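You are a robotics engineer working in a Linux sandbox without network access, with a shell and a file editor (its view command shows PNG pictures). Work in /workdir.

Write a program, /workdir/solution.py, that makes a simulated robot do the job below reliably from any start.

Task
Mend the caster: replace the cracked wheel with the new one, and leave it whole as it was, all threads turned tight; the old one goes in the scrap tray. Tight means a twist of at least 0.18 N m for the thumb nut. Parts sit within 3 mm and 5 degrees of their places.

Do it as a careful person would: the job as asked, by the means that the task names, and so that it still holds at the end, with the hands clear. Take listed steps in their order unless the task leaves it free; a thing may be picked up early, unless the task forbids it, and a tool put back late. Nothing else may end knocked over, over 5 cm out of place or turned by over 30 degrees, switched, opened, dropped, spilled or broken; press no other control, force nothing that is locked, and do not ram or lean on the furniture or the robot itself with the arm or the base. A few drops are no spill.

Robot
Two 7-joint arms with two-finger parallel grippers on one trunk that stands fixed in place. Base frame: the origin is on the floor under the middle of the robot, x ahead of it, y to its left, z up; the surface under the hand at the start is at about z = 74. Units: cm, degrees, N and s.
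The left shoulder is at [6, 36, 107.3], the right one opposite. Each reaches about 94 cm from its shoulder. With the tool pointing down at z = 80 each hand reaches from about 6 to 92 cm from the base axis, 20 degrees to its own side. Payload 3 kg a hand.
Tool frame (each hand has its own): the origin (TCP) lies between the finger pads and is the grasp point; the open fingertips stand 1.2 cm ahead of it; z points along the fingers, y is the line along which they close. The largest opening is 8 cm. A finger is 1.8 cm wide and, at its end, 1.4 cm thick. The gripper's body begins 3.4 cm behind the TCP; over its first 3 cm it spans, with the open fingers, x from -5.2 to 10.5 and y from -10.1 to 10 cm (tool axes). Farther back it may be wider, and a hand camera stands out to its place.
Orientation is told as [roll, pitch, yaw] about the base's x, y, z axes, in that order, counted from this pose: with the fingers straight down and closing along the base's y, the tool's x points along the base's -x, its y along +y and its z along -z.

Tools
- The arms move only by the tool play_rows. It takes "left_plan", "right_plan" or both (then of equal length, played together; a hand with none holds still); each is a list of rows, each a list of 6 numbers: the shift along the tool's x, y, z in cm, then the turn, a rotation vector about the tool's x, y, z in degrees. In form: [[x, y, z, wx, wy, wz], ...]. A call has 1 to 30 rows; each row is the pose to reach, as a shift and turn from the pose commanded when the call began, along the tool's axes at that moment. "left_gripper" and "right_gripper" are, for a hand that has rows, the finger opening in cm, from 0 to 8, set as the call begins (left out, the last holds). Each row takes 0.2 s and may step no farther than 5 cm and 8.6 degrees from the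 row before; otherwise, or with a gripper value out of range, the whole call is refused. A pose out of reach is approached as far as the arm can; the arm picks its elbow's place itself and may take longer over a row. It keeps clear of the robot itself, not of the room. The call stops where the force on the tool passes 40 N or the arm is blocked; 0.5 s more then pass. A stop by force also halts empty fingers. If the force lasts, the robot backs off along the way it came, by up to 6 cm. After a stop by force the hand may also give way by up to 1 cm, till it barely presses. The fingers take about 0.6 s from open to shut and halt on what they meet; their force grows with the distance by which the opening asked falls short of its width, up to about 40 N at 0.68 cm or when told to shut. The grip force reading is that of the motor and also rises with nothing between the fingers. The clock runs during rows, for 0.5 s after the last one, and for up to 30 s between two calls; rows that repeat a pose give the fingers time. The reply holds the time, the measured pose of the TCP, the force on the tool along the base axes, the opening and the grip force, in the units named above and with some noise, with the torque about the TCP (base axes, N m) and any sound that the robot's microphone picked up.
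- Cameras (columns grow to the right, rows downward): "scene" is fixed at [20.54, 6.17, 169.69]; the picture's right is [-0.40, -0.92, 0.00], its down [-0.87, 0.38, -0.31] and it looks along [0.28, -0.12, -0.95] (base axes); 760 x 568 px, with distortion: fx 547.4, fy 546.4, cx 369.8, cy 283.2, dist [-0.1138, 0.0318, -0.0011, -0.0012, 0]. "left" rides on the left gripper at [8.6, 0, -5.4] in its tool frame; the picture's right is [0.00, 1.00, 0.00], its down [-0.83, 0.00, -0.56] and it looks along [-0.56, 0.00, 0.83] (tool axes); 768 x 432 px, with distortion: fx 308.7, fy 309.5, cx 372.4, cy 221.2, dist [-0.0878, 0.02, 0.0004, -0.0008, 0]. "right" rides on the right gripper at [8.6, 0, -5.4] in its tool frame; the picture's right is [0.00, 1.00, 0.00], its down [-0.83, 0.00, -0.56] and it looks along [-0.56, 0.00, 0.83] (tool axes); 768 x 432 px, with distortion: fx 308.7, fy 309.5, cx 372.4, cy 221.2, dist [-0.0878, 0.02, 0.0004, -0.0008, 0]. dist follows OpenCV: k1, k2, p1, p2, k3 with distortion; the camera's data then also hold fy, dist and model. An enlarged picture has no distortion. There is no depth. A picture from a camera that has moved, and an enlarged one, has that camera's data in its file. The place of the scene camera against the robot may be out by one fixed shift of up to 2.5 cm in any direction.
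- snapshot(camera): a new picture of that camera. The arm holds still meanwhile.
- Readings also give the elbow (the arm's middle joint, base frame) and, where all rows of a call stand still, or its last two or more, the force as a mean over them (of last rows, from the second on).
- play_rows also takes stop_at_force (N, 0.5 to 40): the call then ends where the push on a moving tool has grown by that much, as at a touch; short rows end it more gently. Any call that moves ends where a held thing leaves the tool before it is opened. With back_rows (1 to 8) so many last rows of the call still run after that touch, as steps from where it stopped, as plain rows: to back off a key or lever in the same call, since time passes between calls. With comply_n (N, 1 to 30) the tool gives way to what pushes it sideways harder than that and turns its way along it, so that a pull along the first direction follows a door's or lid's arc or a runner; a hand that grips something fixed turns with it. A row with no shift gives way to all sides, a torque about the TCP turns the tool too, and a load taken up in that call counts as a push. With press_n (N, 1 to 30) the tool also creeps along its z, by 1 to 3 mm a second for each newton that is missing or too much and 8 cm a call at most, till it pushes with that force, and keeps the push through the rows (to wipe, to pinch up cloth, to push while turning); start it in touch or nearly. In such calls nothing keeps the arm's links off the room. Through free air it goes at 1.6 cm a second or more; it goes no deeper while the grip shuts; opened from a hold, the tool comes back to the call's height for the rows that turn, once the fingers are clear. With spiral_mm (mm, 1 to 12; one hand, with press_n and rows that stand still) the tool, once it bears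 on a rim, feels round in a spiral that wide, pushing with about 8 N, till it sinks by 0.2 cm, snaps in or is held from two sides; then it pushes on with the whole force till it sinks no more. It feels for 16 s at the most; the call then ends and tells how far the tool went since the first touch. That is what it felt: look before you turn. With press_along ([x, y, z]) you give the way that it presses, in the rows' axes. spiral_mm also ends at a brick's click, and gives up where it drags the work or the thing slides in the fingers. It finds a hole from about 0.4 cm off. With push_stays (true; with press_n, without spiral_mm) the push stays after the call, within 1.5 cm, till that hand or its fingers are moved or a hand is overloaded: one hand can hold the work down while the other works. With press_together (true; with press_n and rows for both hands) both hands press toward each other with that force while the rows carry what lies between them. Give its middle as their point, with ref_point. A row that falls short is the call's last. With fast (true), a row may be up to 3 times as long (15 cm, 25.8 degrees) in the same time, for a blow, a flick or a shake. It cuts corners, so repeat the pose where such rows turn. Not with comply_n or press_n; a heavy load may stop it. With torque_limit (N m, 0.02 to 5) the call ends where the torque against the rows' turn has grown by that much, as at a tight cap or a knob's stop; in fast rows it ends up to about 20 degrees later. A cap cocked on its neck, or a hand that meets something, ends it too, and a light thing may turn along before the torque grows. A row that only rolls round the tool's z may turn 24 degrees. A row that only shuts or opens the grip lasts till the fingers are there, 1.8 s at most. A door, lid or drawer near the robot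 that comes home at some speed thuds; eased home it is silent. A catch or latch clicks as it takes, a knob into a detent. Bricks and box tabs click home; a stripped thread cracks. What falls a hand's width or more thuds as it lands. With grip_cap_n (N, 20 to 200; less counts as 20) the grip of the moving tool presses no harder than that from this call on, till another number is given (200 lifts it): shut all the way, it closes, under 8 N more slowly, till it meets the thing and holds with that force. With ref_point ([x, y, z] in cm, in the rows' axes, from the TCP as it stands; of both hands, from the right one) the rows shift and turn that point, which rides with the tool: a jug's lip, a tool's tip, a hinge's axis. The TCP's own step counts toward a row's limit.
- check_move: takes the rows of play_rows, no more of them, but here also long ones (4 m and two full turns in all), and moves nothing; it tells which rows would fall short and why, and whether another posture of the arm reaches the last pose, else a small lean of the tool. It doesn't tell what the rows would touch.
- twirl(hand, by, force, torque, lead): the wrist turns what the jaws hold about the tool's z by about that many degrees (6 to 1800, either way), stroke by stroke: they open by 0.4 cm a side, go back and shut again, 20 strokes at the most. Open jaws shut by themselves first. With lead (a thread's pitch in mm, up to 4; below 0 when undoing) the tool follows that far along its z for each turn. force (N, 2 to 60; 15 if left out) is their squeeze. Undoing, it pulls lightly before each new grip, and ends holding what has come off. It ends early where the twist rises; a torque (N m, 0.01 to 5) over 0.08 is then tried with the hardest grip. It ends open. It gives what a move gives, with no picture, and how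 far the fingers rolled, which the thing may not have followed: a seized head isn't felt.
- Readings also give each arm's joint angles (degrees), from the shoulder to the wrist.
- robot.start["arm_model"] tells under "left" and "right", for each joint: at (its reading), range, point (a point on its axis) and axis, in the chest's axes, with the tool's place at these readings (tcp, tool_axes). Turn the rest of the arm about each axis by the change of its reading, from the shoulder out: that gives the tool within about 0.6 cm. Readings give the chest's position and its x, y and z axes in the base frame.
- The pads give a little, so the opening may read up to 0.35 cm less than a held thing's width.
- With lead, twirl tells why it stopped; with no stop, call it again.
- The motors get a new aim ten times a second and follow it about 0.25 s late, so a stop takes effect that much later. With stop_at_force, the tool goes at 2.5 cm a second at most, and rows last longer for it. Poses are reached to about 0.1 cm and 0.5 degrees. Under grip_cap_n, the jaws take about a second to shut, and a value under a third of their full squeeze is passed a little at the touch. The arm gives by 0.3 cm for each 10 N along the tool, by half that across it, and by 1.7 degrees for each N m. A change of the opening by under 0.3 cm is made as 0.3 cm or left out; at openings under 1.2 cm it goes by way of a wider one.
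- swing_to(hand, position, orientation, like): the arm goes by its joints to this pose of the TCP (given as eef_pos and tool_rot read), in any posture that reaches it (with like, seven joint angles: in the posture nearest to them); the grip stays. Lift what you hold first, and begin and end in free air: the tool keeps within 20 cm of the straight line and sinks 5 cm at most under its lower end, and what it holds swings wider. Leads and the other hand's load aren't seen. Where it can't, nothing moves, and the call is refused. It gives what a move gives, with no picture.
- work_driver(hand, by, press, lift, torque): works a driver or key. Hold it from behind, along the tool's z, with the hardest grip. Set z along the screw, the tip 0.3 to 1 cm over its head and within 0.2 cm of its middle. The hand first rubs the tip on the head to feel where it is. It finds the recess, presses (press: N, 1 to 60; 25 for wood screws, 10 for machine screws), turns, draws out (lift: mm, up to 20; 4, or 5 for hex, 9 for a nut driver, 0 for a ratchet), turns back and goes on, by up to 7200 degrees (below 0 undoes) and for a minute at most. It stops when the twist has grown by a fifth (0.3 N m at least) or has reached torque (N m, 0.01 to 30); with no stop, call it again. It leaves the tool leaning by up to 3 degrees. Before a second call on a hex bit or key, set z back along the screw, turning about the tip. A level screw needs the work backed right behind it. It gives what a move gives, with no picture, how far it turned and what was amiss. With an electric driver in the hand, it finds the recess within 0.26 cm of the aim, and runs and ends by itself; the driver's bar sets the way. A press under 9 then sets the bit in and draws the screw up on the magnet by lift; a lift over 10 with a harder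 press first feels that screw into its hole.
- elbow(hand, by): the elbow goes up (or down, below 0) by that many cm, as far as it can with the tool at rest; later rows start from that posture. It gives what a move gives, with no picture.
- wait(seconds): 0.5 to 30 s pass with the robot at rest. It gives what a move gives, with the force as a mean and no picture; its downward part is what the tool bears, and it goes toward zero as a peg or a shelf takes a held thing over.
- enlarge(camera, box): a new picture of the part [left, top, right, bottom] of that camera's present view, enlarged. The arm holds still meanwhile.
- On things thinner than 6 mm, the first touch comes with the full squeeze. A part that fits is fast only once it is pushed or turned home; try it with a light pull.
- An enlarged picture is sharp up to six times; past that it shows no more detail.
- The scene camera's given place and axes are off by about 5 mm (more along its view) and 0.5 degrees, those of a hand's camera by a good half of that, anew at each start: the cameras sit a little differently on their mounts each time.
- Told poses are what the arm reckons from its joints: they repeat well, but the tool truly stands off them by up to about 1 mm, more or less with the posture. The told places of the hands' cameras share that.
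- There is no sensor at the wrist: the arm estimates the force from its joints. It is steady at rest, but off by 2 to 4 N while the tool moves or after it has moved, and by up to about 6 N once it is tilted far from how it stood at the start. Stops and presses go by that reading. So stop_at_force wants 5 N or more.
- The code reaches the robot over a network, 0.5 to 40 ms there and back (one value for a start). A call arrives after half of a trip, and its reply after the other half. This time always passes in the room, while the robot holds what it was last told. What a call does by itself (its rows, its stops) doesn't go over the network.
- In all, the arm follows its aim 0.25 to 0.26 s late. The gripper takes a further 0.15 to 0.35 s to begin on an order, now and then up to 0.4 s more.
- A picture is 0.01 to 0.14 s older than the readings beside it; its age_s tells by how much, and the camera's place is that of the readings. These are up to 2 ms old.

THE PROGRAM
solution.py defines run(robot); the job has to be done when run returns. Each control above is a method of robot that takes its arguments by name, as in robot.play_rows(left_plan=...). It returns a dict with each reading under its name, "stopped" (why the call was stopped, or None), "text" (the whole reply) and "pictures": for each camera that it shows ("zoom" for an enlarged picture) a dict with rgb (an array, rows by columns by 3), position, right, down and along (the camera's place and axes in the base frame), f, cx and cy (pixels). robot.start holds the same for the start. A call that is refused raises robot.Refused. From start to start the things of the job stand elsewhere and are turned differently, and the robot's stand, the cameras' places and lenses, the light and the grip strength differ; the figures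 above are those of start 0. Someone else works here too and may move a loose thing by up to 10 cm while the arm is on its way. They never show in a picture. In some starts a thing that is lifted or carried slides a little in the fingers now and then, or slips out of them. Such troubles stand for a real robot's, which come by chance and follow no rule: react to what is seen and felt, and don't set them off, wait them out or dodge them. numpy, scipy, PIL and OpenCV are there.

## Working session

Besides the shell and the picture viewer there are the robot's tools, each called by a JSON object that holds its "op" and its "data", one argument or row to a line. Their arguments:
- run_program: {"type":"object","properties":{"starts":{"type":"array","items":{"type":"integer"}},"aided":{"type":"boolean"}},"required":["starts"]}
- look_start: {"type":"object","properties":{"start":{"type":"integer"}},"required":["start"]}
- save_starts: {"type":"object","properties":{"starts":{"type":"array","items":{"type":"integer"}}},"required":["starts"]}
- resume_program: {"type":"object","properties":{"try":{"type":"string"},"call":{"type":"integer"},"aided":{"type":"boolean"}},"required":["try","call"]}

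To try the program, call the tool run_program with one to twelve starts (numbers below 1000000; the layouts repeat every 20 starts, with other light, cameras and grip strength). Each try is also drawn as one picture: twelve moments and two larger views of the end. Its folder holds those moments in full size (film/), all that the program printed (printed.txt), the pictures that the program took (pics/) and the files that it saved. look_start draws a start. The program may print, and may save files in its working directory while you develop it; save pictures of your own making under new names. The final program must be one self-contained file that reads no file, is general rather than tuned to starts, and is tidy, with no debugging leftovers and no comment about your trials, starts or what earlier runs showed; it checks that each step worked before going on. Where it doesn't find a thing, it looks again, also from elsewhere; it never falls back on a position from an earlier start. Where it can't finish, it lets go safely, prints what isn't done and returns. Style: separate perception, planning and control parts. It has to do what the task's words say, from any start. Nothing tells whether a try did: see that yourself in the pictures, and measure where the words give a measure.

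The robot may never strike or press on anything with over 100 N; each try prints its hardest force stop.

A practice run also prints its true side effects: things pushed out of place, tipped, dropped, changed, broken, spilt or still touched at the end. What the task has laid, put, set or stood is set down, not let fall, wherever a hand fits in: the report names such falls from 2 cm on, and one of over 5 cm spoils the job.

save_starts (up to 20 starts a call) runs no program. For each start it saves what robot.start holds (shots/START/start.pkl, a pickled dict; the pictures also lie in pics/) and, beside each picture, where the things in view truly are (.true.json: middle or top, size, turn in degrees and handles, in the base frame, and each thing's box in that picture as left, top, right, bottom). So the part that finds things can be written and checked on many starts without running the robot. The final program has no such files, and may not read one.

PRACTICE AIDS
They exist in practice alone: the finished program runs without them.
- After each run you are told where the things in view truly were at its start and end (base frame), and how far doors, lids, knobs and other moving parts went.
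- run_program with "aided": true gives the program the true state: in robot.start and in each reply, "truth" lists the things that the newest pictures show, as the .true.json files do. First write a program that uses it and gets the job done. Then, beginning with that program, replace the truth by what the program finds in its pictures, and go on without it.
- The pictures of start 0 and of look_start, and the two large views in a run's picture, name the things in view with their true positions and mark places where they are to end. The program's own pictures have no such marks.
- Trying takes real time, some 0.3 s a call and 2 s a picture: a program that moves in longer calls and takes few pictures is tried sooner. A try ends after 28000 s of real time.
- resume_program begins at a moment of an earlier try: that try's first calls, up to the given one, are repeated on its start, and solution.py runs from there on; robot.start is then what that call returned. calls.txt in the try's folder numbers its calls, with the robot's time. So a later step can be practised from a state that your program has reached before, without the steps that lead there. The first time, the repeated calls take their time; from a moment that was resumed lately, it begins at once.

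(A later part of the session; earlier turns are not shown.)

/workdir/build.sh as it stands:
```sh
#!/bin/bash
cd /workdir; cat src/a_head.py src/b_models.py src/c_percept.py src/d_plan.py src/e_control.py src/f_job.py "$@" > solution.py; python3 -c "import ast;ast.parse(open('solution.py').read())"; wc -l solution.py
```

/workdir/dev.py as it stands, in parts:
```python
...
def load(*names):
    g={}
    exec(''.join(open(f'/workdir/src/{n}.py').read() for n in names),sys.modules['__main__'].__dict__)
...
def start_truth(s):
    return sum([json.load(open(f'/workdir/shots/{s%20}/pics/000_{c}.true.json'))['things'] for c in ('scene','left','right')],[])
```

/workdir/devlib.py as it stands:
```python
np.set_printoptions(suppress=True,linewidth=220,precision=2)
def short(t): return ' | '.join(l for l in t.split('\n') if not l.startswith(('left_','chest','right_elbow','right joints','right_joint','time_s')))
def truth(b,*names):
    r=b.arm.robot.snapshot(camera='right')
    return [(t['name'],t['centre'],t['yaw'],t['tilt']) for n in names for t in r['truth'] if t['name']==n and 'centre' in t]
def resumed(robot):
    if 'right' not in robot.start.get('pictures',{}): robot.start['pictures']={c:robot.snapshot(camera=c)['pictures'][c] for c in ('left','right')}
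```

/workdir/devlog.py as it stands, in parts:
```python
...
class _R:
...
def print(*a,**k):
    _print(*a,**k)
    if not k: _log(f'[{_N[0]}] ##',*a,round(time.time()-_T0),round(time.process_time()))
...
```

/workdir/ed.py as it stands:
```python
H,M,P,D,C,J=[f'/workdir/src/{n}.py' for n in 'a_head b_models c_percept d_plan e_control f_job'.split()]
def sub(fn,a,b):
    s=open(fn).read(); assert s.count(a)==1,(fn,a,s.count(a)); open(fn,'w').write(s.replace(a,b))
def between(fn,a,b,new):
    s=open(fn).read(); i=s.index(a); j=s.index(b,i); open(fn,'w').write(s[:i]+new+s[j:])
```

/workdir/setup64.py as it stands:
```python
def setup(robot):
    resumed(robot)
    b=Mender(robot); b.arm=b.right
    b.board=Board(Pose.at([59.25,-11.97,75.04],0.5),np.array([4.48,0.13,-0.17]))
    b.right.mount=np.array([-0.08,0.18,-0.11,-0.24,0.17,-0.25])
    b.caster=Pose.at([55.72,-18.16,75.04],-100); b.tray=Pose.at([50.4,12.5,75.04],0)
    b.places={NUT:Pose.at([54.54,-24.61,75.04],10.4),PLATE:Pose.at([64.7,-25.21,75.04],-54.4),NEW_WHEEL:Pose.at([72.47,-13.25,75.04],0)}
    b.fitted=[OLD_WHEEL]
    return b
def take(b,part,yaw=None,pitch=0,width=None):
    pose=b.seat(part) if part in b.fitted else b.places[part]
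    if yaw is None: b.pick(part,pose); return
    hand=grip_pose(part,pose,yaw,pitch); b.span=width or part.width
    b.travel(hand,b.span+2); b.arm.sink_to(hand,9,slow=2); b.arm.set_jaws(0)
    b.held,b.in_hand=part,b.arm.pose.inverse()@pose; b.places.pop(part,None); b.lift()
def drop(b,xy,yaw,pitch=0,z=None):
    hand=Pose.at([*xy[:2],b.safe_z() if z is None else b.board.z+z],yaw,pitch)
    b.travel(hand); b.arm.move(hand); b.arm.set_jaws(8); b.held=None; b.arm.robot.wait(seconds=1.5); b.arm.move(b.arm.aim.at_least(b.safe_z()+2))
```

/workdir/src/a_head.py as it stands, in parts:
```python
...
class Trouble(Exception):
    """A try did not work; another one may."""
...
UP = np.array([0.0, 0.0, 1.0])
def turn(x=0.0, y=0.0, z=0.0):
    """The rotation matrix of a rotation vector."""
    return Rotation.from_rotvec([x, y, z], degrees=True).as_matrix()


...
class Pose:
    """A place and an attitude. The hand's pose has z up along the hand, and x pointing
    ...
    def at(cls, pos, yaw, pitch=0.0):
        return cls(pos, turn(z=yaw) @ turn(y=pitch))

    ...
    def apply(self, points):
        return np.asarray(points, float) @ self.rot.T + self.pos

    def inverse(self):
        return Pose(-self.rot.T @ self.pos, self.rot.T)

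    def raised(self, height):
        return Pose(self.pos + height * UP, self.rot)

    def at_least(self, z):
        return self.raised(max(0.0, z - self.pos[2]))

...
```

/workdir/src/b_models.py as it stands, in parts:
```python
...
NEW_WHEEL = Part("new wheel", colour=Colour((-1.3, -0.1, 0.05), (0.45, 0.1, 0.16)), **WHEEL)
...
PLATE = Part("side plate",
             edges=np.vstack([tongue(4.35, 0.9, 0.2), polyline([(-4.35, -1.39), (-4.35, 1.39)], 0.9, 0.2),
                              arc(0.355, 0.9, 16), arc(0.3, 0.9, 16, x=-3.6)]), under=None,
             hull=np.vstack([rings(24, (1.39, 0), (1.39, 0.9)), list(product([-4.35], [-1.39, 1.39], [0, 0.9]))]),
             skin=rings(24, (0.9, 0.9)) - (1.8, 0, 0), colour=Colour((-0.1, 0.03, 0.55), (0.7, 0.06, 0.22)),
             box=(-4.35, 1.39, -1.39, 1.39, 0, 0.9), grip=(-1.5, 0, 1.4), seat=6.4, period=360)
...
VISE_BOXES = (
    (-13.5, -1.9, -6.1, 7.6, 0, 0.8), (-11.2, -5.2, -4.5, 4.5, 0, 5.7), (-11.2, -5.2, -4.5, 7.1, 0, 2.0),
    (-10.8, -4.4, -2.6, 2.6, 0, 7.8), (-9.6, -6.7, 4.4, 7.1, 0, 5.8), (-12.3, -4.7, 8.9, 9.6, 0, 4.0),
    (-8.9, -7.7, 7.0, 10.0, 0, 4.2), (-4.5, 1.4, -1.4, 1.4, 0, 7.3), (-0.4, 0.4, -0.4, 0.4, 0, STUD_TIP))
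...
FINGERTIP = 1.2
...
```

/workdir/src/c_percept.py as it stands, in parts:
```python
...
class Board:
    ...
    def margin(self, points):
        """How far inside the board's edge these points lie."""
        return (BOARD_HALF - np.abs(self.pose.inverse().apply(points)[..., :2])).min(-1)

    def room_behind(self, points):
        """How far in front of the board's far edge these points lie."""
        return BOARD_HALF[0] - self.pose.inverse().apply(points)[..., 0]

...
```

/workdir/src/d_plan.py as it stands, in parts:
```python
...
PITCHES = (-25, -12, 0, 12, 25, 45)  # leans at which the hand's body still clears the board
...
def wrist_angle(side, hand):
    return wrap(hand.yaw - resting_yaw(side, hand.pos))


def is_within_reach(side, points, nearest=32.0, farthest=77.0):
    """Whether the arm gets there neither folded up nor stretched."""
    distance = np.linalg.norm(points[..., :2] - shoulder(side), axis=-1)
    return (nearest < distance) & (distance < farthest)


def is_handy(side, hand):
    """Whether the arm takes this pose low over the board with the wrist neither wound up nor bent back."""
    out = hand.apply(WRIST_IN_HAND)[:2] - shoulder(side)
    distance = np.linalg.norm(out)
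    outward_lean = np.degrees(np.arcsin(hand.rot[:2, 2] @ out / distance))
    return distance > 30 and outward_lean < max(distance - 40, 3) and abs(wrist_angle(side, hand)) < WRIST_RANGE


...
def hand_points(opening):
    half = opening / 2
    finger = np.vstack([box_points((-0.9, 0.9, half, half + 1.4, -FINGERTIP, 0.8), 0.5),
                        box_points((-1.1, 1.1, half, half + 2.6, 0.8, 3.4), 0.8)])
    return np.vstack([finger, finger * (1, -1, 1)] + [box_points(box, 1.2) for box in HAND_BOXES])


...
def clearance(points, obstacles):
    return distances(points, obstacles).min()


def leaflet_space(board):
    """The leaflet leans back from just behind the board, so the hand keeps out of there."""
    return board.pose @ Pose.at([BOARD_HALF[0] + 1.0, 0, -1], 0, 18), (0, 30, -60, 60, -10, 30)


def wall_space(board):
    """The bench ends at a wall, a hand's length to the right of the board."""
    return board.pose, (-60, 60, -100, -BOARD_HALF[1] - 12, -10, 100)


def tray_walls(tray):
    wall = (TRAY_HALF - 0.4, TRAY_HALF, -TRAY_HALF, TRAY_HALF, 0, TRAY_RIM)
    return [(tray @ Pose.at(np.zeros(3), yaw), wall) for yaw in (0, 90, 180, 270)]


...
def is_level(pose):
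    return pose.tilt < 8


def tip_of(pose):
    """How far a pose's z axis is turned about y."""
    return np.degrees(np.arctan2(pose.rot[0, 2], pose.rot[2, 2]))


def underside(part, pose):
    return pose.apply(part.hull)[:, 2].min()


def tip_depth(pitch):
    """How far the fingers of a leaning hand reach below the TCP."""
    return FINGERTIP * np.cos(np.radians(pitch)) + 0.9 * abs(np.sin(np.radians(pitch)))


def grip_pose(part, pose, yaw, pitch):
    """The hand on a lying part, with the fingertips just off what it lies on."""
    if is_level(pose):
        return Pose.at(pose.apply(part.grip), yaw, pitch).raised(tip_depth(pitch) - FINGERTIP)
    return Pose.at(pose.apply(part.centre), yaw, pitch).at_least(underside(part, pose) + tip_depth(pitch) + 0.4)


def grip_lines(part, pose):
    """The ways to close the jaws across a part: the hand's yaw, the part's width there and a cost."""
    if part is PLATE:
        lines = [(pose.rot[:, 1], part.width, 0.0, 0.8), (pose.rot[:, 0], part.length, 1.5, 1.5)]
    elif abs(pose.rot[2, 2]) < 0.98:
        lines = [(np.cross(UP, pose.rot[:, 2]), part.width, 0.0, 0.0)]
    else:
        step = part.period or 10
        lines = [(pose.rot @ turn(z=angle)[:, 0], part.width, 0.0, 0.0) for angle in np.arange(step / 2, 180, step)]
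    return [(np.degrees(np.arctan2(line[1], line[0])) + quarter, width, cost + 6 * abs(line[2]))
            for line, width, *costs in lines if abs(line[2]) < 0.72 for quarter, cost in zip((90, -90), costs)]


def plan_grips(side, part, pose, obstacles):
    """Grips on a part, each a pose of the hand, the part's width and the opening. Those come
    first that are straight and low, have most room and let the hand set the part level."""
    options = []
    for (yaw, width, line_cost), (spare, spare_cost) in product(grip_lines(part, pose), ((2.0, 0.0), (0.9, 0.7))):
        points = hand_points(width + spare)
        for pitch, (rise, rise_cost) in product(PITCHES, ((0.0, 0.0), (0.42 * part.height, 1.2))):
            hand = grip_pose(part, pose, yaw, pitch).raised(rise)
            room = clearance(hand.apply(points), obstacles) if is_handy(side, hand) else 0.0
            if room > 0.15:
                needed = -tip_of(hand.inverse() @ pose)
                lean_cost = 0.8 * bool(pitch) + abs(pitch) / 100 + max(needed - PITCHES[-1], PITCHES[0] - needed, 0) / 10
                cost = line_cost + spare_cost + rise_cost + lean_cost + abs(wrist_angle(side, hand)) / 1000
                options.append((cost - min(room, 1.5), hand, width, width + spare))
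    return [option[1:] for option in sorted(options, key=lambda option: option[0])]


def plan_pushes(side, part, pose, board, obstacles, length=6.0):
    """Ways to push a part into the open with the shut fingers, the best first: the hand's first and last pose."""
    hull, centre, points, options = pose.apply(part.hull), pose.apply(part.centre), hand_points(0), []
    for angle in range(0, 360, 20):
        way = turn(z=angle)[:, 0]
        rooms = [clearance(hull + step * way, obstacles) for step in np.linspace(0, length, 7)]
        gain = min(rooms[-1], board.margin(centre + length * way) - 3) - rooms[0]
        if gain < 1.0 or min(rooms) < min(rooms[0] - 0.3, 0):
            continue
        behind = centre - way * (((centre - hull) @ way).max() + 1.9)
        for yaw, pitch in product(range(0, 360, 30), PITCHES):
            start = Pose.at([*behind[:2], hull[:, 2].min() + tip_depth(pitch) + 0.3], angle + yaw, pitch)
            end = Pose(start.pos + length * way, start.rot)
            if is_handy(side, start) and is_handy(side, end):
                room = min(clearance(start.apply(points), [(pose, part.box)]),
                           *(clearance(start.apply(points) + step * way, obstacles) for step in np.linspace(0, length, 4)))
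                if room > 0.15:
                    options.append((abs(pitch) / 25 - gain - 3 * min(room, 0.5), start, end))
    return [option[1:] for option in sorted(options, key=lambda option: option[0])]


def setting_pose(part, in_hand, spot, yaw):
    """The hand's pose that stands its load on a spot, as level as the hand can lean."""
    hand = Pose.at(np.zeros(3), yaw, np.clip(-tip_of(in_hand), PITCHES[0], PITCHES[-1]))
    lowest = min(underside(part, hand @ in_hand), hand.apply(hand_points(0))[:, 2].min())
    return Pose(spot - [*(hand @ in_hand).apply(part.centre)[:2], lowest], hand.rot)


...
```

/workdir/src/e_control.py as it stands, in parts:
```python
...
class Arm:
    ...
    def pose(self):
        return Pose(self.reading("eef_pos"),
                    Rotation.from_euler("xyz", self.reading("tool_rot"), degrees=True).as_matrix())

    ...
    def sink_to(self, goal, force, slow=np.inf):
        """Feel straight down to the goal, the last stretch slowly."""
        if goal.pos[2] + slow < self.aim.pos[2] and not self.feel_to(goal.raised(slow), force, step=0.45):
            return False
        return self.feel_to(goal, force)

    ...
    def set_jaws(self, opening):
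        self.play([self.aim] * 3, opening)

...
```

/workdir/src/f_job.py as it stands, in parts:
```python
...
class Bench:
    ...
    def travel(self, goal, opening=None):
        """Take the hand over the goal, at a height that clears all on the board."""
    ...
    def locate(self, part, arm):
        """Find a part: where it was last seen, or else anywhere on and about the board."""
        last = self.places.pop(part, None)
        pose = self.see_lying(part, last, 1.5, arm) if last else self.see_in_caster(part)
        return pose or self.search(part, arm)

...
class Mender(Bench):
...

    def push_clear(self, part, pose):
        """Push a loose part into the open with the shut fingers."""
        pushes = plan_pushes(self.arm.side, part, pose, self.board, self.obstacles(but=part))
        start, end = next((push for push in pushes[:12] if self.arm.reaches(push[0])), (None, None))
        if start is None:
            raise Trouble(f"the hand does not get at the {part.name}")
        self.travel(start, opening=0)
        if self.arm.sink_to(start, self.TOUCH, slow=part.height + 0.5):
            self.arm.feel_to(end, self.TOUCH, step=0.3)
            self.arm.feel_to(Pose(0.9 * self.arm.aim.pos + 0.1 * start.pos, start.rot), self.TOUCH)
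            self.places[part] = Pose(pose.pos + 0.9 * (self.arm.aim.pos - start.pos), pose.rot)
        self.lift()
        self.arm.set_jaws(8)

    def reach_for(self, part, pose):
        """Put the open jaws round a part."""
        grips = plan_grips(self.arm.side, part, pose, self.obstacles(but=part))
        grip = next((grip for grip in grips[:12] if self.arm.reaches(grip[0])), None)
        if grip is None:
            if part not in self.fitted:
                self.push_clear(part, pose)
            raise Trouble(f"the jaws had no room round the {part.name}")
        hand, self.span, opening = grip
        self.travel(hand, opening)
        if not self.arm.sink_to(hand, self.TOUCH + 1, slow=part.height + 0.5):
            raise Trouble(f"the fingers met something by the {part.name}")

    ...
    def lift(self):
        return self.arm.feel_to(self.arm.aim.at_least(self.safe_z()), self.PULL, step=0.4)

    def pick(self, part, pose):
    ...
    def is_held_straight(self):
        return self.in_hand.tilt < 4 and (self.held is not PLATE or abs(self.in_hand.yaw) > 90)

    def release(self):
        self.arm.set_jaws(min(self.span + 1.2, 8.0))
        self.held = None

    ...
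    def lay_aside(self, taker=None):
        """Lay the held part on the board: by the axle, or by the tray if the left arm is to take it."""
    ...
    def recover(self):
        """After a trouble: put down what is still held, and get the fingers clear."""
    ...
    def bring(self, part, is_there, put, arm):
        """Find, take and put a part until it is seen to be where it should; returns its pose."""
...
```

```bash
cd /workdir && cat > t12.py <<'EOF'
import sys,time; from dev import *
load('a_head','b_models','c_percept','d_plan')
rng=np.random.default_rng(int(sys.argv[1])); N=int(sys.argv[2]); res=[]
def feasible(side,part,pose,obs,shifts,skews,pitches,rolls=(0,)):
    for (yaw,width,c) in grip_lines(part,pose):
      for skew in skews:
        w=width/np.cos(np.radians(skew))+1.8*abs(np.tan(np.radians(skew)))
        if w+0.7>8: continue
        pts=hand_points(w+0.7)
        for sh,pitch,roll in product(shifts if width<3 else (0,),pitches,rolls):
            h=grip_pose(part,pose@Pose([sh,0,0]),yaw+skew,pitch); h=Pose(h.pos+UP*abs(np.sin(np.radians(roll)))*(w/2),h.rot@turn(x=roll))
            if is_handy(side,h) and clearance(h.apply(pts),obs)>0.15: return 1
    return 0
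for k in range(N):
    s=rng.integers(20); tr=start_truth(s); B=T(tr,'caster work board'); nut=T(tr,'thumb nut'); V=T(tr,'caster vise'); Y=T(tr,'scrap tray')
    board=Board(Pose.at([*B['centre'][:2],75],B['yaw']+90),None); caster=Pose.at([*nut['centre'][:2],75],V['yaw']); tray=Pose.at([*Y['centre'][:2],75],Y['yaw'])
    part=PLATE; fitted=(NEW_WHEEL,)
    obs=[leaflet_space(board),wall_space(board)]+[(caster,b) for b in VISE_BOXES]+tray_walls(tray)+[(caster.raised(p.seat),p.box) for p in fitted]
    low=[(caster,b) for b in VISE_BOXES[:7]]
    while True:
        c=caster.apply([rng.uniform(-6,12),rng.uniform(-14,14),0]); pose=Pose.at(c,rng.uniform(0,360))@Pose(-part.middle)
        if clearance(pose.apply(part.hull+[0,0,0.01]),low)>0.05 and board.margin(c)>2.5: break
    side='right' if is_within_reach('right',c) else 'left'
    if plan_grips(side,part,pose,obs): continue
    a=(side,part,pose,obs); S=(0,-1,1,-2,2,-2.6); P2=(-25,-12,0,12,25,35,45,55)
    res.append([feasible(*a,S,(0,),PITCHES),feasible(*a,(0,),(0,),P2),feasible(*a,S,(0,),P2),feasible(*a,(0,),(15,-15),PITCHES),feasible(*a,S,(0,15,-15),PITCHES),feasible(*a,S,(0,15,-15,30,-30),P2),feasible(*a,S,(0,),P2,(0,8,-8)),len(plan_pushes(*a[:3],board,obs))>0])
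    print(res[-1],caster.inverse().apply(c)[:2],round(board.room_behind(c),1))
print(len(res),N,np.mean(res,0))
EOF
(python3 t12.py 1 200 > tmp/o1 & python3 t12.py 2 200 > tmp/o2; wait); cat tmp/o1 tmp/o2
```

```text
[0, 0, 0, 0, 0, 0, 0, False] [1.37 1.39] 23.8
[0, 0, 0, 0, 0, 1, 1, False] [1.58 4.62] 16.7
[1, 0, 1, 0, 1, 1, 1, False] [ 2.07 -3.7 ] 28.0
[0, 0, 0, 1, 1, 1, 0, False] [-0.69  7.53] 18.9
[1, 0, 1, 0, 1, 1, 1, False] [ 0.86 -3.32] 20.5
[1, 0, 1, 1, 1, 1, 1, True] [10.68  3.42] 6.6
[1, 0, 1, 0, 1, 1, 1, False] [2.62 1.15] 18.1
[1, 0, 1, 0, 1, 1, 1, False] [0.77 3.45] 14.6
[0, 0, 0, 0, 0, 1, 1, False] [-0.84 12.52] 2.6
[0, 0, 0, 0, 0, 0, 0, False] [1.64 0.98] 24.2
[1, 0, 1, 1, 1, 1, 1, True] [ 2.98 -2.42] 23.9
[1, 0, 1, 0, 1, 1, 1, True] [ 3.77 -0.1 ] 16.9
[1, 0, 1, 0, 1, 1, 1, False] [2.29 5.27] 11.1
[0, 0, 0, 0, 0, 0, 0, False] [-1.74  8.43] 6.1
[0, 0, 0, 0, 0, 0, 0, False] [2.52 2.5 ] 24.5
[1, 1, 1, 1, 1, 1, 1, True] [ 1.84 -6.05] 18.3
[1, 0, 1, 0, 1, 1, 1, True] [2.48 5.26] 11.0
[1, 0, 1, 1, 1, 1, 1, True] [4.72 1.23] 23.8
[1, 0, 1, 0, 1, 1, 1, False] [-0.15  8.02] 7.7
[1, 0, 1, 0, 1, 1, 1, False] [2.84 4.89] 20.3
20 200 [0.65 0.05 0.65 0.25 0.7  0.8  0.75 0.3 ]
[0, 0, 0, 1, 1, 1, 1, True] [-0.63  8.8 ] 9.5
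[0, 0, 0, 0, 1, 1, 1, False] [1.61 3.73] 15.9
[0, 0, 0, 0, 0, 0, 1, False] [1.32 0.46] 24.9
[0, 0, 0, 1, 1, 1, 1, False] [ 1.31 13.29] 4.7
[0, 0, 0, 0, 1, 1, 1, False] [2.46 2.48] 15.8
[0, 0, 0, 0, 0, 0, 0, False] [1.03 1.93] 26.8
[0, 0, 0, 0, 0, 0, 0, False] [1.79 2.73] 12.7
[0, 0, 0, 0, 0, 0, 0, False] [-0.56 12.47] 2.8
[0, 0, 0, 0, 1, 1, 1, False] [1.19 0.65] 14.8
[0, 0, 0, 0, 0, 0, 0, False] [-0.47  6.64] 9.1
[1, 0, 1, 1, 1, 1, 1, False] [1.9  3.48] 14.7
[1, 1, 1, 1, 1, 1, 1, True] [ 3.34 -0.82] 17.8
[0, 0, 0, 0, 0, 0, 0, False] [-1.02 11.9 ] 3.1
[0, 0, 0, 1, 1, 1, 0, False] [0.63 9.56] 5.9
[0, 0, 0, 1, 1, 1, 1, False] [2.91 8.03] 6.3
[0, 0, 0, 0, 0, 1, 1, False] [1.49 2.58] 23.7
[0, 0, 0, 0, 0, 1, 1, False] [0.95 8.7 ] 6.7
[0, 0, 0, 1, 1, 1, 1, False] [-0.08  8.41] 6.9
[1, 0, 1, 0, 1, 1, 1, False] [ 2.31 -1.87] 27.0
[0, 0, 0, 0, 0, 1, 1, False] [ 0.18 -2.89] 24.4
[0, 0, 0, 0, 0, 0, 0, False] [1.51 2.54] 26.8
21 200 [0.14 0.05 0.14 0.33 0.52 0.67 0.67 0.1 ]
```

```bash
cd /workdir && cat > tmp/edit.py <<'EOF'
import sys; sys.path.insert(0,'/workdir')
from ed import *
between(D,'def plan_pushes(','def setting_pose(','')
between(J,'    def push_clear(self','    def reach_for','')
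sub(J,'''            if part not in self.fitted:
                self.push_clear(part, pose)
            raise Trouble(f"the jaws had no room round the {part.name}")
''','''            raise Trouble(f"the hand does not get at the {part.name}")
''')
between(D,'def tip_depth(','def setting_pose(','''def grip_pose(part, pose, yaw, pitch):
    """The hand on a lying part, with the fingertips just off what it lies on."""
    depth = FINGERTIP * np.cos(np.radians(pitch)) + 0.9 * abs(np.sin(np.radians(pitch)))
    if is_level(pose):
        return Pose.at(pose.apply(part.grip), yaw, pitch).raised(depth - FINGERTIP)
    return Pose.at(pose.apply(part.centre), yaw, pitch).at_least(underside(part, pose) + depth + 0.4)


def grip_lines(part, pose):
    """The lines along which the jaws may close on a part: for each its angle and shift in the
    part's frame, the part's width there, the extra opening that it needs, and a cost."""
    if part is PLATE:
        across = product(((-90, 0.0), (90, 0.8)), (0, -15, 15), (0, -1.5, 1.0, 2.0))
        return ([(angle + skew, shift, part.width, abs(skew) / 25, cost + abs(skew) / 6 + abs(shift))
                 for (angle, cost), skew, shift in across] + [(angle, 0, part.length, 0, 1.5) for angle in (0, 180)])
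    if abs(pose.rot[2, 2]) < 0.98:
        angles = np.degrees(np.arctan2(-pose.rot[2, 0], pose.rot[2, 1])) + np.array([0, 180])
    else:
        angles = np.arange(15, 360, part.period or 10)
    return [(angle, 0, part.width, 0, 0.0) for angle in angles]


def plan_grips(side, part, pose, obstacles):
    """Grips on a part, each a pose of the hand, the part's width and the opening. Those come
    first that are straight and low, have most room and let the hand set the part level."""
    options = []
    for (angle, shift, width, extra, cost), spare in product(grip_lines(part, pose), (2.0, 0.9)):
        line = pose.rot @ turn(z=angle)[:, 0]
        if abs(line[2]) > 0.72:
            continue
        opening = width + extra + spare
        points, yaw = hand_points(opening), np.degrees(np.arctan2(-line[0], line[1]))
        for pitch, rise in product(PITCHES, (0.0, 0.42)):
            hand = grip_pose(part, pose @ Pose([shift, 0, 0]), yaw, pitch).raised(rise * part.height)
            room = clearance(hand.apply(points), obstacles) if is_handy(side, hand) else 0.0
            if room > 0.15:
                levelling = -tip_of(hand.inverse() @ pose)
                costs = (cost, 6 * abs(line[2]), -0.6 * spare, 3 * rise, 0.8 * bool(pitch) + abs(pitch) / 100,
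                         abs(levelling - np.clip(levelling, PITCHES[0], PITCHES[-1])) / 10,
                         abs(wrist_angle(side, hand)) / 1000, -min(room, 1.5))
                options.append((sum(costs), hand, width, opening))
    return [option[1:] for option in sorted(options, key=lambda option: option[0])]


''')
sub(J,'abs(self.in_hand.yaw) > 90)','abs(self.in_hand.yaw) > 172)')
EOF
python3 tmp/edit.py
sed -i "s/    if not g: t1=.*round(time.time()-t1,1),s,/    if not g: print(s,/" t10.py; (python3 t10.py 1 150 > tmp/o1 & python3 t10.py 2 150 > tmp/o2; wait); cat tmp/o1 tmp/o2
cat > e13.py <<'EOF'
def run(robot):
    robot=_R(robot); b=setup(robot); A=b.right
    def tr(part): 
        return [(b.caster.inverse().apply(t['centre']),t['yaw'],t['tilt']) for t in robot.snapshot(camera='scene')['truth'] if t['name']==part.name and 'centre' in t]
    global grip_lines
    keep=grip_lines
    for sel in (lambda l:l[0]==-105 and l[1]==0, lambda l:l[0]==-75 and l[1]==2.0, lambda l:l[0]==-90 and l[1]==-1.5, lambda l:l[0] in (0,180)):
        grip_lines=lambda p,q:[l for l in keep(p,q) if sel(l)]
        try:
            pose=b.locate(PLATE,A); print(tr(PLATE)); b.pick(PLATE,pose); print('held',A.opening,b.is_held_straight(),tr(PLATE),A.pose.yaw); b.lay_aside(); b.lift()
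        except Trouble as t: print(t); b.recover()
    grip_lines=keep
    # plate on its long edge
    pose=b.locate(PLATE,A); take(b,PLATE,pose.yaw+90,-25,5.74); h=setting_pose(PLATE,b.in_hand,np.array([64,-30,b.board.z]),100); h=Pose.at(h.pos,100,62).raised(1.2); b.travel(h); A.sink_to(h.raised(-2),6); b.release(); b.lift(); A.set_jaws(8)
    print('edge',tr(PLATE))
    b.bring(PLATE,b.is_aside,b.lay_aside,A); print(tr(PLATE))
EOF
./build.sh devlog.py devlib.py setup64.py e13.py
```

```text
9 new wheel [1.37 1.39] 97 behind 23.8 r 46 right
9 thumb nut [-0.54 -1.3 ] 135 behind 26.6 r 44 right
2 side plate [1.58 4.62] -89 behind 16.7 r 58 right
14 side plate [1.05 0.93] 161 behind 14.4 r 70 right
3 thumb nut [ 1.57 -0.76] 60 behind 20.8 r 56 right
7 thumb nut [0.5 1.5] 119 behind 26.6 r 41 right
11 thumb nut [0.45 1.23] -1 behind 23.7 r 57 right
0 fail 0.02 pitched 0.3 t 1.1988876533508301
1 fail 0.04 pitched 0.36 t 0.985848822593689
2 fail 0.08 pitched 0.18 t 0.4520836877822876
11 thumb nut [1.32 0.46] -4 behind 24.9 r 56 right
12 thumb nut [0.1  0.64] 144 behind 16.6 r 62 right
15 side plate [-0.47  6.64] -73 behind 9.1 r 73 right
5 side plate [0.63 9.56] 2 behind 5.9 r 58 right
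12 thumb nut [ 0.23 -0.11] 156 behind 17.2 r 61 right
0 fail 0.0 pitched 0.14 t 1.131894860267639
1 fail 0.04 pitched 0.38 t 0.8042182445526123
2 fail 0.06 pitched 0.18 t 0.4122321033477783
1585 solution.py
```

{"op": "resume_program", "data": {
  "try": "025_start64",
  "call": 107,
  "aided": true
}}

```text
start 64: the program ran to its end; ended at 579 s after 95 calls; force stops 0; side effects: none; picture: runs/036_start64/film.png
truly, at the start (base frame, cm): caster vise middle [58.7, -12.5, 79.0], turned -100.0 degrees; new wheel middle [72.5, -13.3, 75.8], turned -9.0 degrees; side plate middle [56.0, -16.7, 81.8], turned -100.0 degrees; thumb nut middle [55.8, -18.1, 83.0], turned -100.0 degrees; cracked wheel middle [55.8, -18.1, 80.2], turned -100.0 degrees; scrap tray top [50.6, 12.8, 75.3], turned -90.0 degrees; scrap tray middle [50.6, 12.8, 76.0], turned -90.0 degrees; caster work board middle [59.8, -12.1, 74.4], turned -90.0 degrees
truly, at the end (base frame, cm): caster vise middle [58.6, -12.5, 79.0], turned -101.0 degrees; new wheel middle [72.5, -13.3, 75.8], turned -9.0 degrees; side plate middle [63.9, -24.0, 75.3], turned -55.0 degrees; thumb nut middle [54.6, -24.6, 75.7], turned -170.0 degrees; cracked wheel middle [55.7, -18.1, 80.2], turned -101.0 degrees; scrap tray top [50.6, 12.8, 75.3], turned -90.0 degrees; caster work board middle [59.8, -12.1, 74.4], turned -90.0 degrees; caster leaflet middle [90.3, -10.4, 87.3], turned -93.0 degrees; scrap tray middle [50.6, 12.8, 76.0], turned -90.0 degrees
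[(array([4.33, 9.07, 0.26]), -55.0, 0)]
held 2.74 False [(array([4.45, 8.99, 9.46]), -70.0, 0)] 110.8
[(array([4.33, 9.07, 0.26]), -55.0, 0)]
held 2.72 False [(array([4.53, 8.5 , 9.46]), -46.0, 0)] 139.6
[(array([4.34, 8.46, 0.26]), -58.0, 0)]
held 2.75 False [(array([4.35, 8.36, 9.46]), -58.0, 0)] 122.2
[(array([4.33, 9.07, 0.26]), -55.0, 0)]
the hand does not get at the side plate
edge [(array([4.33, 9.07, 0.26]), -55.0, 0)]
[(array([4.49, 9.17, 0.26]), -55.0, 0)]
```

```bash
cd /workdir && cat build.sh && wc -l src/*.py && cat src/a_head.py src/b_models.py
```

```text
#!/bin/bash
cd /workdir; cat src/a_head.py src/b_models.py src/c_percept.py src/d_plan.py src/e_control.py src/f_job.py "$@" > solution.py; python3 -c "import ast;ast.parse(open('solution.py').read())"; wc -l solution.py
  100 src/a_head.py
  163 src/b_models.py
  414 src/c_percept.py
  205 src/d_plan.py
  136 src/e_control.py
  465 src/f_job.py
 1483 total
"""Mend the caster: swap its cracked wheel for the new one and tighten the thumb nut.

Lengths are in cm, angles in degrees. The file has five parts: geometry, models of the
things, perception, planning, control; the job itself comes last.
"""
from dataclasses import dataclass
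from itertools import islice, product

import cv2
import numpy as np
from scipy.ndimage import gaussian_filter, map_coordinates
from scipy.optimize import least_squares
from scipy.sparse.csgraph import dijkstra
from scipy.spatial.transform import Rotation


class Trouble(Exception):
    """A try did not work; another one may."""


class Stuck(Exception):
    """The job cannot go on."""


# ======================================================================================
# Geometry
# ======================================================================================

UP = np.array([0.0, 0.0, 1.0])


def turn(x=0.0, y=0.0, z=0.0):
    """The rotation matrix of a rotation vector."""
    return Rotation.from_rotvec([x, y, z], degrees=True).as_matrix()


def turn_vector(rot):
    return Rotation.from_matrix(rot).as_rotvec(degrees=True)


def wrap(angle, period=360.0):
    return (angle + period / 2) % period - period / 2


def grid(spans, step):
    """Offsets on a regular grid that reaches each span to both sides."""
    axes = [step * np.arange(-round(span / step), round(span / step) + 1) for span in spans]
    return np.stack(np.meshgrid(*axes), -1).reshape(-1, len(spans))


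class Pose:
    """A place and an attitude. The hand's pose has z up along the hand, and x pointing
    away from the camera."""

    def __init__(self, pos, rot=None):
        self.pos = np.array(pos, float)
        self.rot = np.eye(3) if rot is None else rot

    @classmethod
    def at(cls, pos, yaw, pitch=0.0):
        return cls(pos, turn(z=yaw) @ turn(y=pitch))

    def __matmul__(self, other):
        return Pose(self.apply(other.pos), self.rot @ other.rot)

    def apply(self, points):
        return np.asarray(points, float) @ self.rot.T + self.pos

    def inverse(self):
        return Pose(-self.rot.T @ self.pos, self.rot.T)

    def raised(self, height):
        return Pose(self.pos + height * UP, self.rot)

    def at_least(self, z):
        return self.raised(max(0.0, z - self.pos[2]))

    def is_near(self, other, distance, angle):
        return (np.linalg.norm(self.pos - other.pos) <= distance
                and np.linalg.norm(turn_vector(self.rot.T @ other.rot)) <= angle)

    def nudged(self, change):
        return Pose(self.pos + change[:3], turn(*change[3:]) @ self.rot)

    @property
    def yaw(self):
        """The twist about the vertical, apart from any lean."""
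        rot = self.rot
        return np.degrees(np.arctan2(rot[1, 0] - rot[0, 1], rot[0, 0] + rot[1, 1]))

    @property
    def lean(self):
        """The turns about its own x and y that are left once the yaw is taken out."""
        return turn_vector(turn(z=-self.yaw) @ self.rot)[:2]

    @property
    def tilt(self):
        return np.degrees(np.arccos(np.clip(self.rot[2, 2], -1, 1)))


# ======================================================================================
# Models: edges are rows of a point and its tangent
# ======================================================================================

def arc(radius, z, count, x=0.0, start=0.0, end=360.0):
    a = np.radians(start + (np.arange(count) + 0.5) / count * (end - start))
    return np.c_[x + radius * np.cos(a), radius * np.sin(a), np.full(count, z),
                 -np.sin(a), np.cos(a), np.zeros(count)]


def polyline(corners, z, spacing):
    """Edges along the straight lines through these (x, y) corners."""
    rows = []
    for start, end in zip(corners[:-1], corners[1:]):
        start, span = np.array([*start, z]), np.append(np.subtract(end, start), 0.0)
        count = max(1, round(np.linalg.norm(span) / spacing))
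        along = (np.arange(count)[:, None] + 0.5) / count
        rows.append(np.c_[start + along * span, np.tile(span / np.linalg.norm(span), (count, 1))])
    return np.vstack(rows)


def rectangle(x0, x1, y0, y1, z, spacing):
    return polyline([(x0, y0), (x1, y0), (x1, y1), (x0, y1), (x0, y0)], z, spacing)


def dodecagon(radius, z, spacing):
    a = np.radians(np.arange(13) * 30.0)
    return polyline(radius * np.c_[np.cos(a), np.sin(a)], z, spacing)


def tongue(length, z, spacing):
    """The rounded end and the two sides of a fork plate."""
    return np.vstack([arc(1.39, z, round(4.4 / spacing), start=-90, end=90),
                      polyline([(0, 1.39), (-length, 1.39)], z, spacing),
                      polyline([(0, -1.39), (-length, -1.39)], z, spacing)])


def placed(edges, pose):
    return np.c_[pose.apply(edges[:, :3]), edges[:, 3:] @ pose.rot.T]


@dataclass(frozen=True)
class Colour:
    """Lightness, greenness and warmth against the board's, and how much each may vary."""
    mean: tuple
    spread: tuple


@dataclass(frozen=True, eq=False)
class Part:
    """A loose part. Its frame lies in its underside, on the axis of the axle's hole."""
    name: str
    edges: np.ndarray  # crisp edges of the top face
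    under: np.ndarray  # those of the underside; None if it is like the top
    hull: np.ndarray   # points that span its outline from any side
    skin: np.ndarray   # points that show its colour
    colour: Colour
    box: tuple         # x from, x to, y from, y to, z from, z to
    grip: tuple        # where the TCP goes
    seat: float        # height of the underside over the board when it is in the caster
    period: float      # it looks the same after this turn; 0 if it is round

    @property
    def width(self):
        return self.box[3] - self.box[2]

    @property
    def length(self):
        return self.box[1] - self.box[0]

    @property
    def height(self):
        return self.box[5]

    @property
    def middle(self):
        return np.array([(self.box[0] + self.box[1]) / 2, 0.0, 0.0])

    @property
    def centre(self):
        return self.middle + self.height / 2 * UP

    @property
    def under_edges(self):
        return placed(self.edges, Pose(self.height * UP, turn(x=180))) if self.under is None else self.under

    def attitudes(self, step):
        """Attitudes about step apart that cover all the ways in which it can lie."""
        return [turn(z=towards) @ turn(y=tilt) @ turn(z=spin)
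                for tilt in np.arange(0, 96 if self.under is None else 181, step)
                for towards in np.arange(0, 360, step / max(np.sin(np.radians(tilt)), 0.01))
                for spin in np.arange(0, max(self.period, 1), step)]


def rings(count, *rims):
    """Points on circles, each given by its radius and height."""
    return np.vstack([arc(radius, z, count, start=-180 / count, end=360 - 180 / count)[:, :3] for radius, z in rims])


WHEEL = dict(edges=np.vstack([arc(1.3, 1.9, 48), arc(0.65, 1.9, 24)]), under=None,
             hull=rings(24, (1.9, 0), (2.33, 0.4), (2.33, 1.5), (1.9, 1.9)), skin=rings(24, (1.7, 1.75)),
             box=(-2.25, 2.25, -2.25, 2.25, 0, 1.9), grip=(0, 0, 1.4), seat=4.4, period=0)
NEW_WHEEL = Part("new wheel", colour=Colour((-1.3, -0.1, 0.05), (0.45, 0.1, 0.16)), **WHEEL)
OLD_WHEEL = Part("cracked wheel", colour=Colour((-0.4, -0.11, 0.55), (0.5, 0.07, 0.18)), **WHEEL)
PLATE = Part("side plate",
             edges=np.vstack([tongue(4.35, 0.9, 0.2), polyline([(-4.35, -1.39), (-4.35, 1.39)], 0.9, 0.2),
                              arc(0.355, 0.9, 16), arc(0.3, 0.9, 16, x=-3.6)]), under=None,
             hull=np.vstack([rings(24, (1.39, 0), (1.39, 0.9)), list(product([-4.35], [-1.39, 1.39], [0, 0.9]))]),
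             skin=rings(24, (0.9, 0.9)) - (1.8, 0, 0), colour=Colour((-0.1, 0.03, 0.55), (0.7, 0.06, 0.22)),
             box=(-4.35, 1.39, -1.39, 1.39, 0, 0.9), grip=(-1.5, 0, 1.4), seat=6.4, period=360)
NUT = Part("thumb nut",
           edges=np.vstack([dodecagon(1.2, 1.6, 0.2), dodecagon(1.35, 1.49, 0.2),
                            dodecagon(0.438, 1.6, 0.11), dodecagon(0.334, 1.495, 0.09)]),
           under=np.vstack([arc(0.76, 0, 36), arc(0.438, 0, 24), arc(0.334, 0.105, 24)]),
           hull=rings(12, (0.8, 0), (1.35, 0.6), (1.35, 1.49), (1.2, 1.6)),
           skin=rings(24, (0.8, 1.6)), colour=Colour((-0.3, 0.2, 1.15), (0.8, 0.12, 0.4)),
           box=(-1.3, 1.3, -1.3, 1.3, 0, 1.6), grip=(0, 0, 1.45), seat=7.3, period=30)
THREAD_PITCH_MM = 1.0
THREAD_LENGTH = 0.6  # how far the nut goes down from its first turn to its seat


def thread_angle(length):
    """The turn that moves the nut so far along its thread."""
    return 360 * max(length, 0.0) / (THREAD_PITCH_MM / 10)


# The caster's frame lies on the board under the axle, with x pointing away from the vise.
STUD_TIP = 8.2
STUD = arc(0.2, STUD_TIP, 20)
DOWEL = arc(0.14, 7.0, 12, x=-3.6)
STEP = polyline([(-4.3, 1.39), (-2.86, 1.39), (-2.86, -1.39), (-4.3, -1.39)], 6.33, 0.2)
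LOWER_FORK = tongue(2.6, 4.3, 0.25)
VISE_COLOUR = Colour((-0.45, -0.09, -0.47), (0.6, 0.08, 0.15))
VISE_MIDDLE = np.array([-7.7, 0.7, 0.0])
VISE_OUTLINE = np.vstack([
    rectangle(-10.8, -4.7, -2.58, 2.58, 7.8, 0.4), LOWER_FORK[::2],
    rectangle(-13.5, -1.9, -6.05, 7.55, 0.5, 0.9), polyline([(-12.3, 9.25), (-4.7, 9.25)], 3.6, 0.6)])
VISE_BOXES = (
    (-13.5, -1.9, -6.1, 7.6, 0, 0.8), (-11.2, -5.2, -4.5, 4.5, 0, 5.7), (-11.2, -5.2, -4.5, 7.1, 0, 2.0),
    (-10.8, -4.4, -2.6, 2.6, 0, 7.8), (-9.6, -6.7, 4.4, 7.1, 0, 5.8), (-12.3, -4.7, 8.9, 9.6, 0, 4.0),
    (-8.9, -7.7, 7.0, 10.0, 0, 4.2), (-4.5, 1.4, -1.4, 1.4, 0, 7.3), (-0.4, 0.4, -0.4, 0.4, 0, STUD_TIP))


def caster_edges(fitted):
    """What shows of the open caster with these parts in it."""
    if PLATE in fitted:
        return np.vstack([STUD, DOWEL, placed(PLATE.edges, Pose(PLATE.seat * UP))])
    return np.vstack([STUD, DOWEL, STEP, arc(1.3, NEW_WHEEL.seat + NEW_WHEEL.height, 32) if fitted else LOWER_FORK])


BOARD_Z = 74.9  # roughly; the true height is measured
BOARD_HALF = np.array([17.5, 45.0])
TRAY_HALF, TRAY_RIM, TRAY_FLOOR = 6.0, 2.2, 0.4

SHOULDER = np.array([6.0, 36.0])  # the left one
WRIST_OFFSET = 45.0               # the middle of the wrist's range is turned inward by this
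FINGERTIP = 1.2
CAMERA_IN_HAND = np.array([-8.6, 0.0, 5.4])
WRIST_IN_HAND = np.array([0.0, 0.0, 21.0])
HAND_BOXES = ((-2.2, 2.2, -10.1, 10.1, 3.4, 10), (2, 5.2, -2, 2, 4.4, 8.5), (-10.8, -2, -2.2, 2.2, 4.8, 8.5),
              (-5.5, 5.5, -5.5, 5.5, 9, 25))
```

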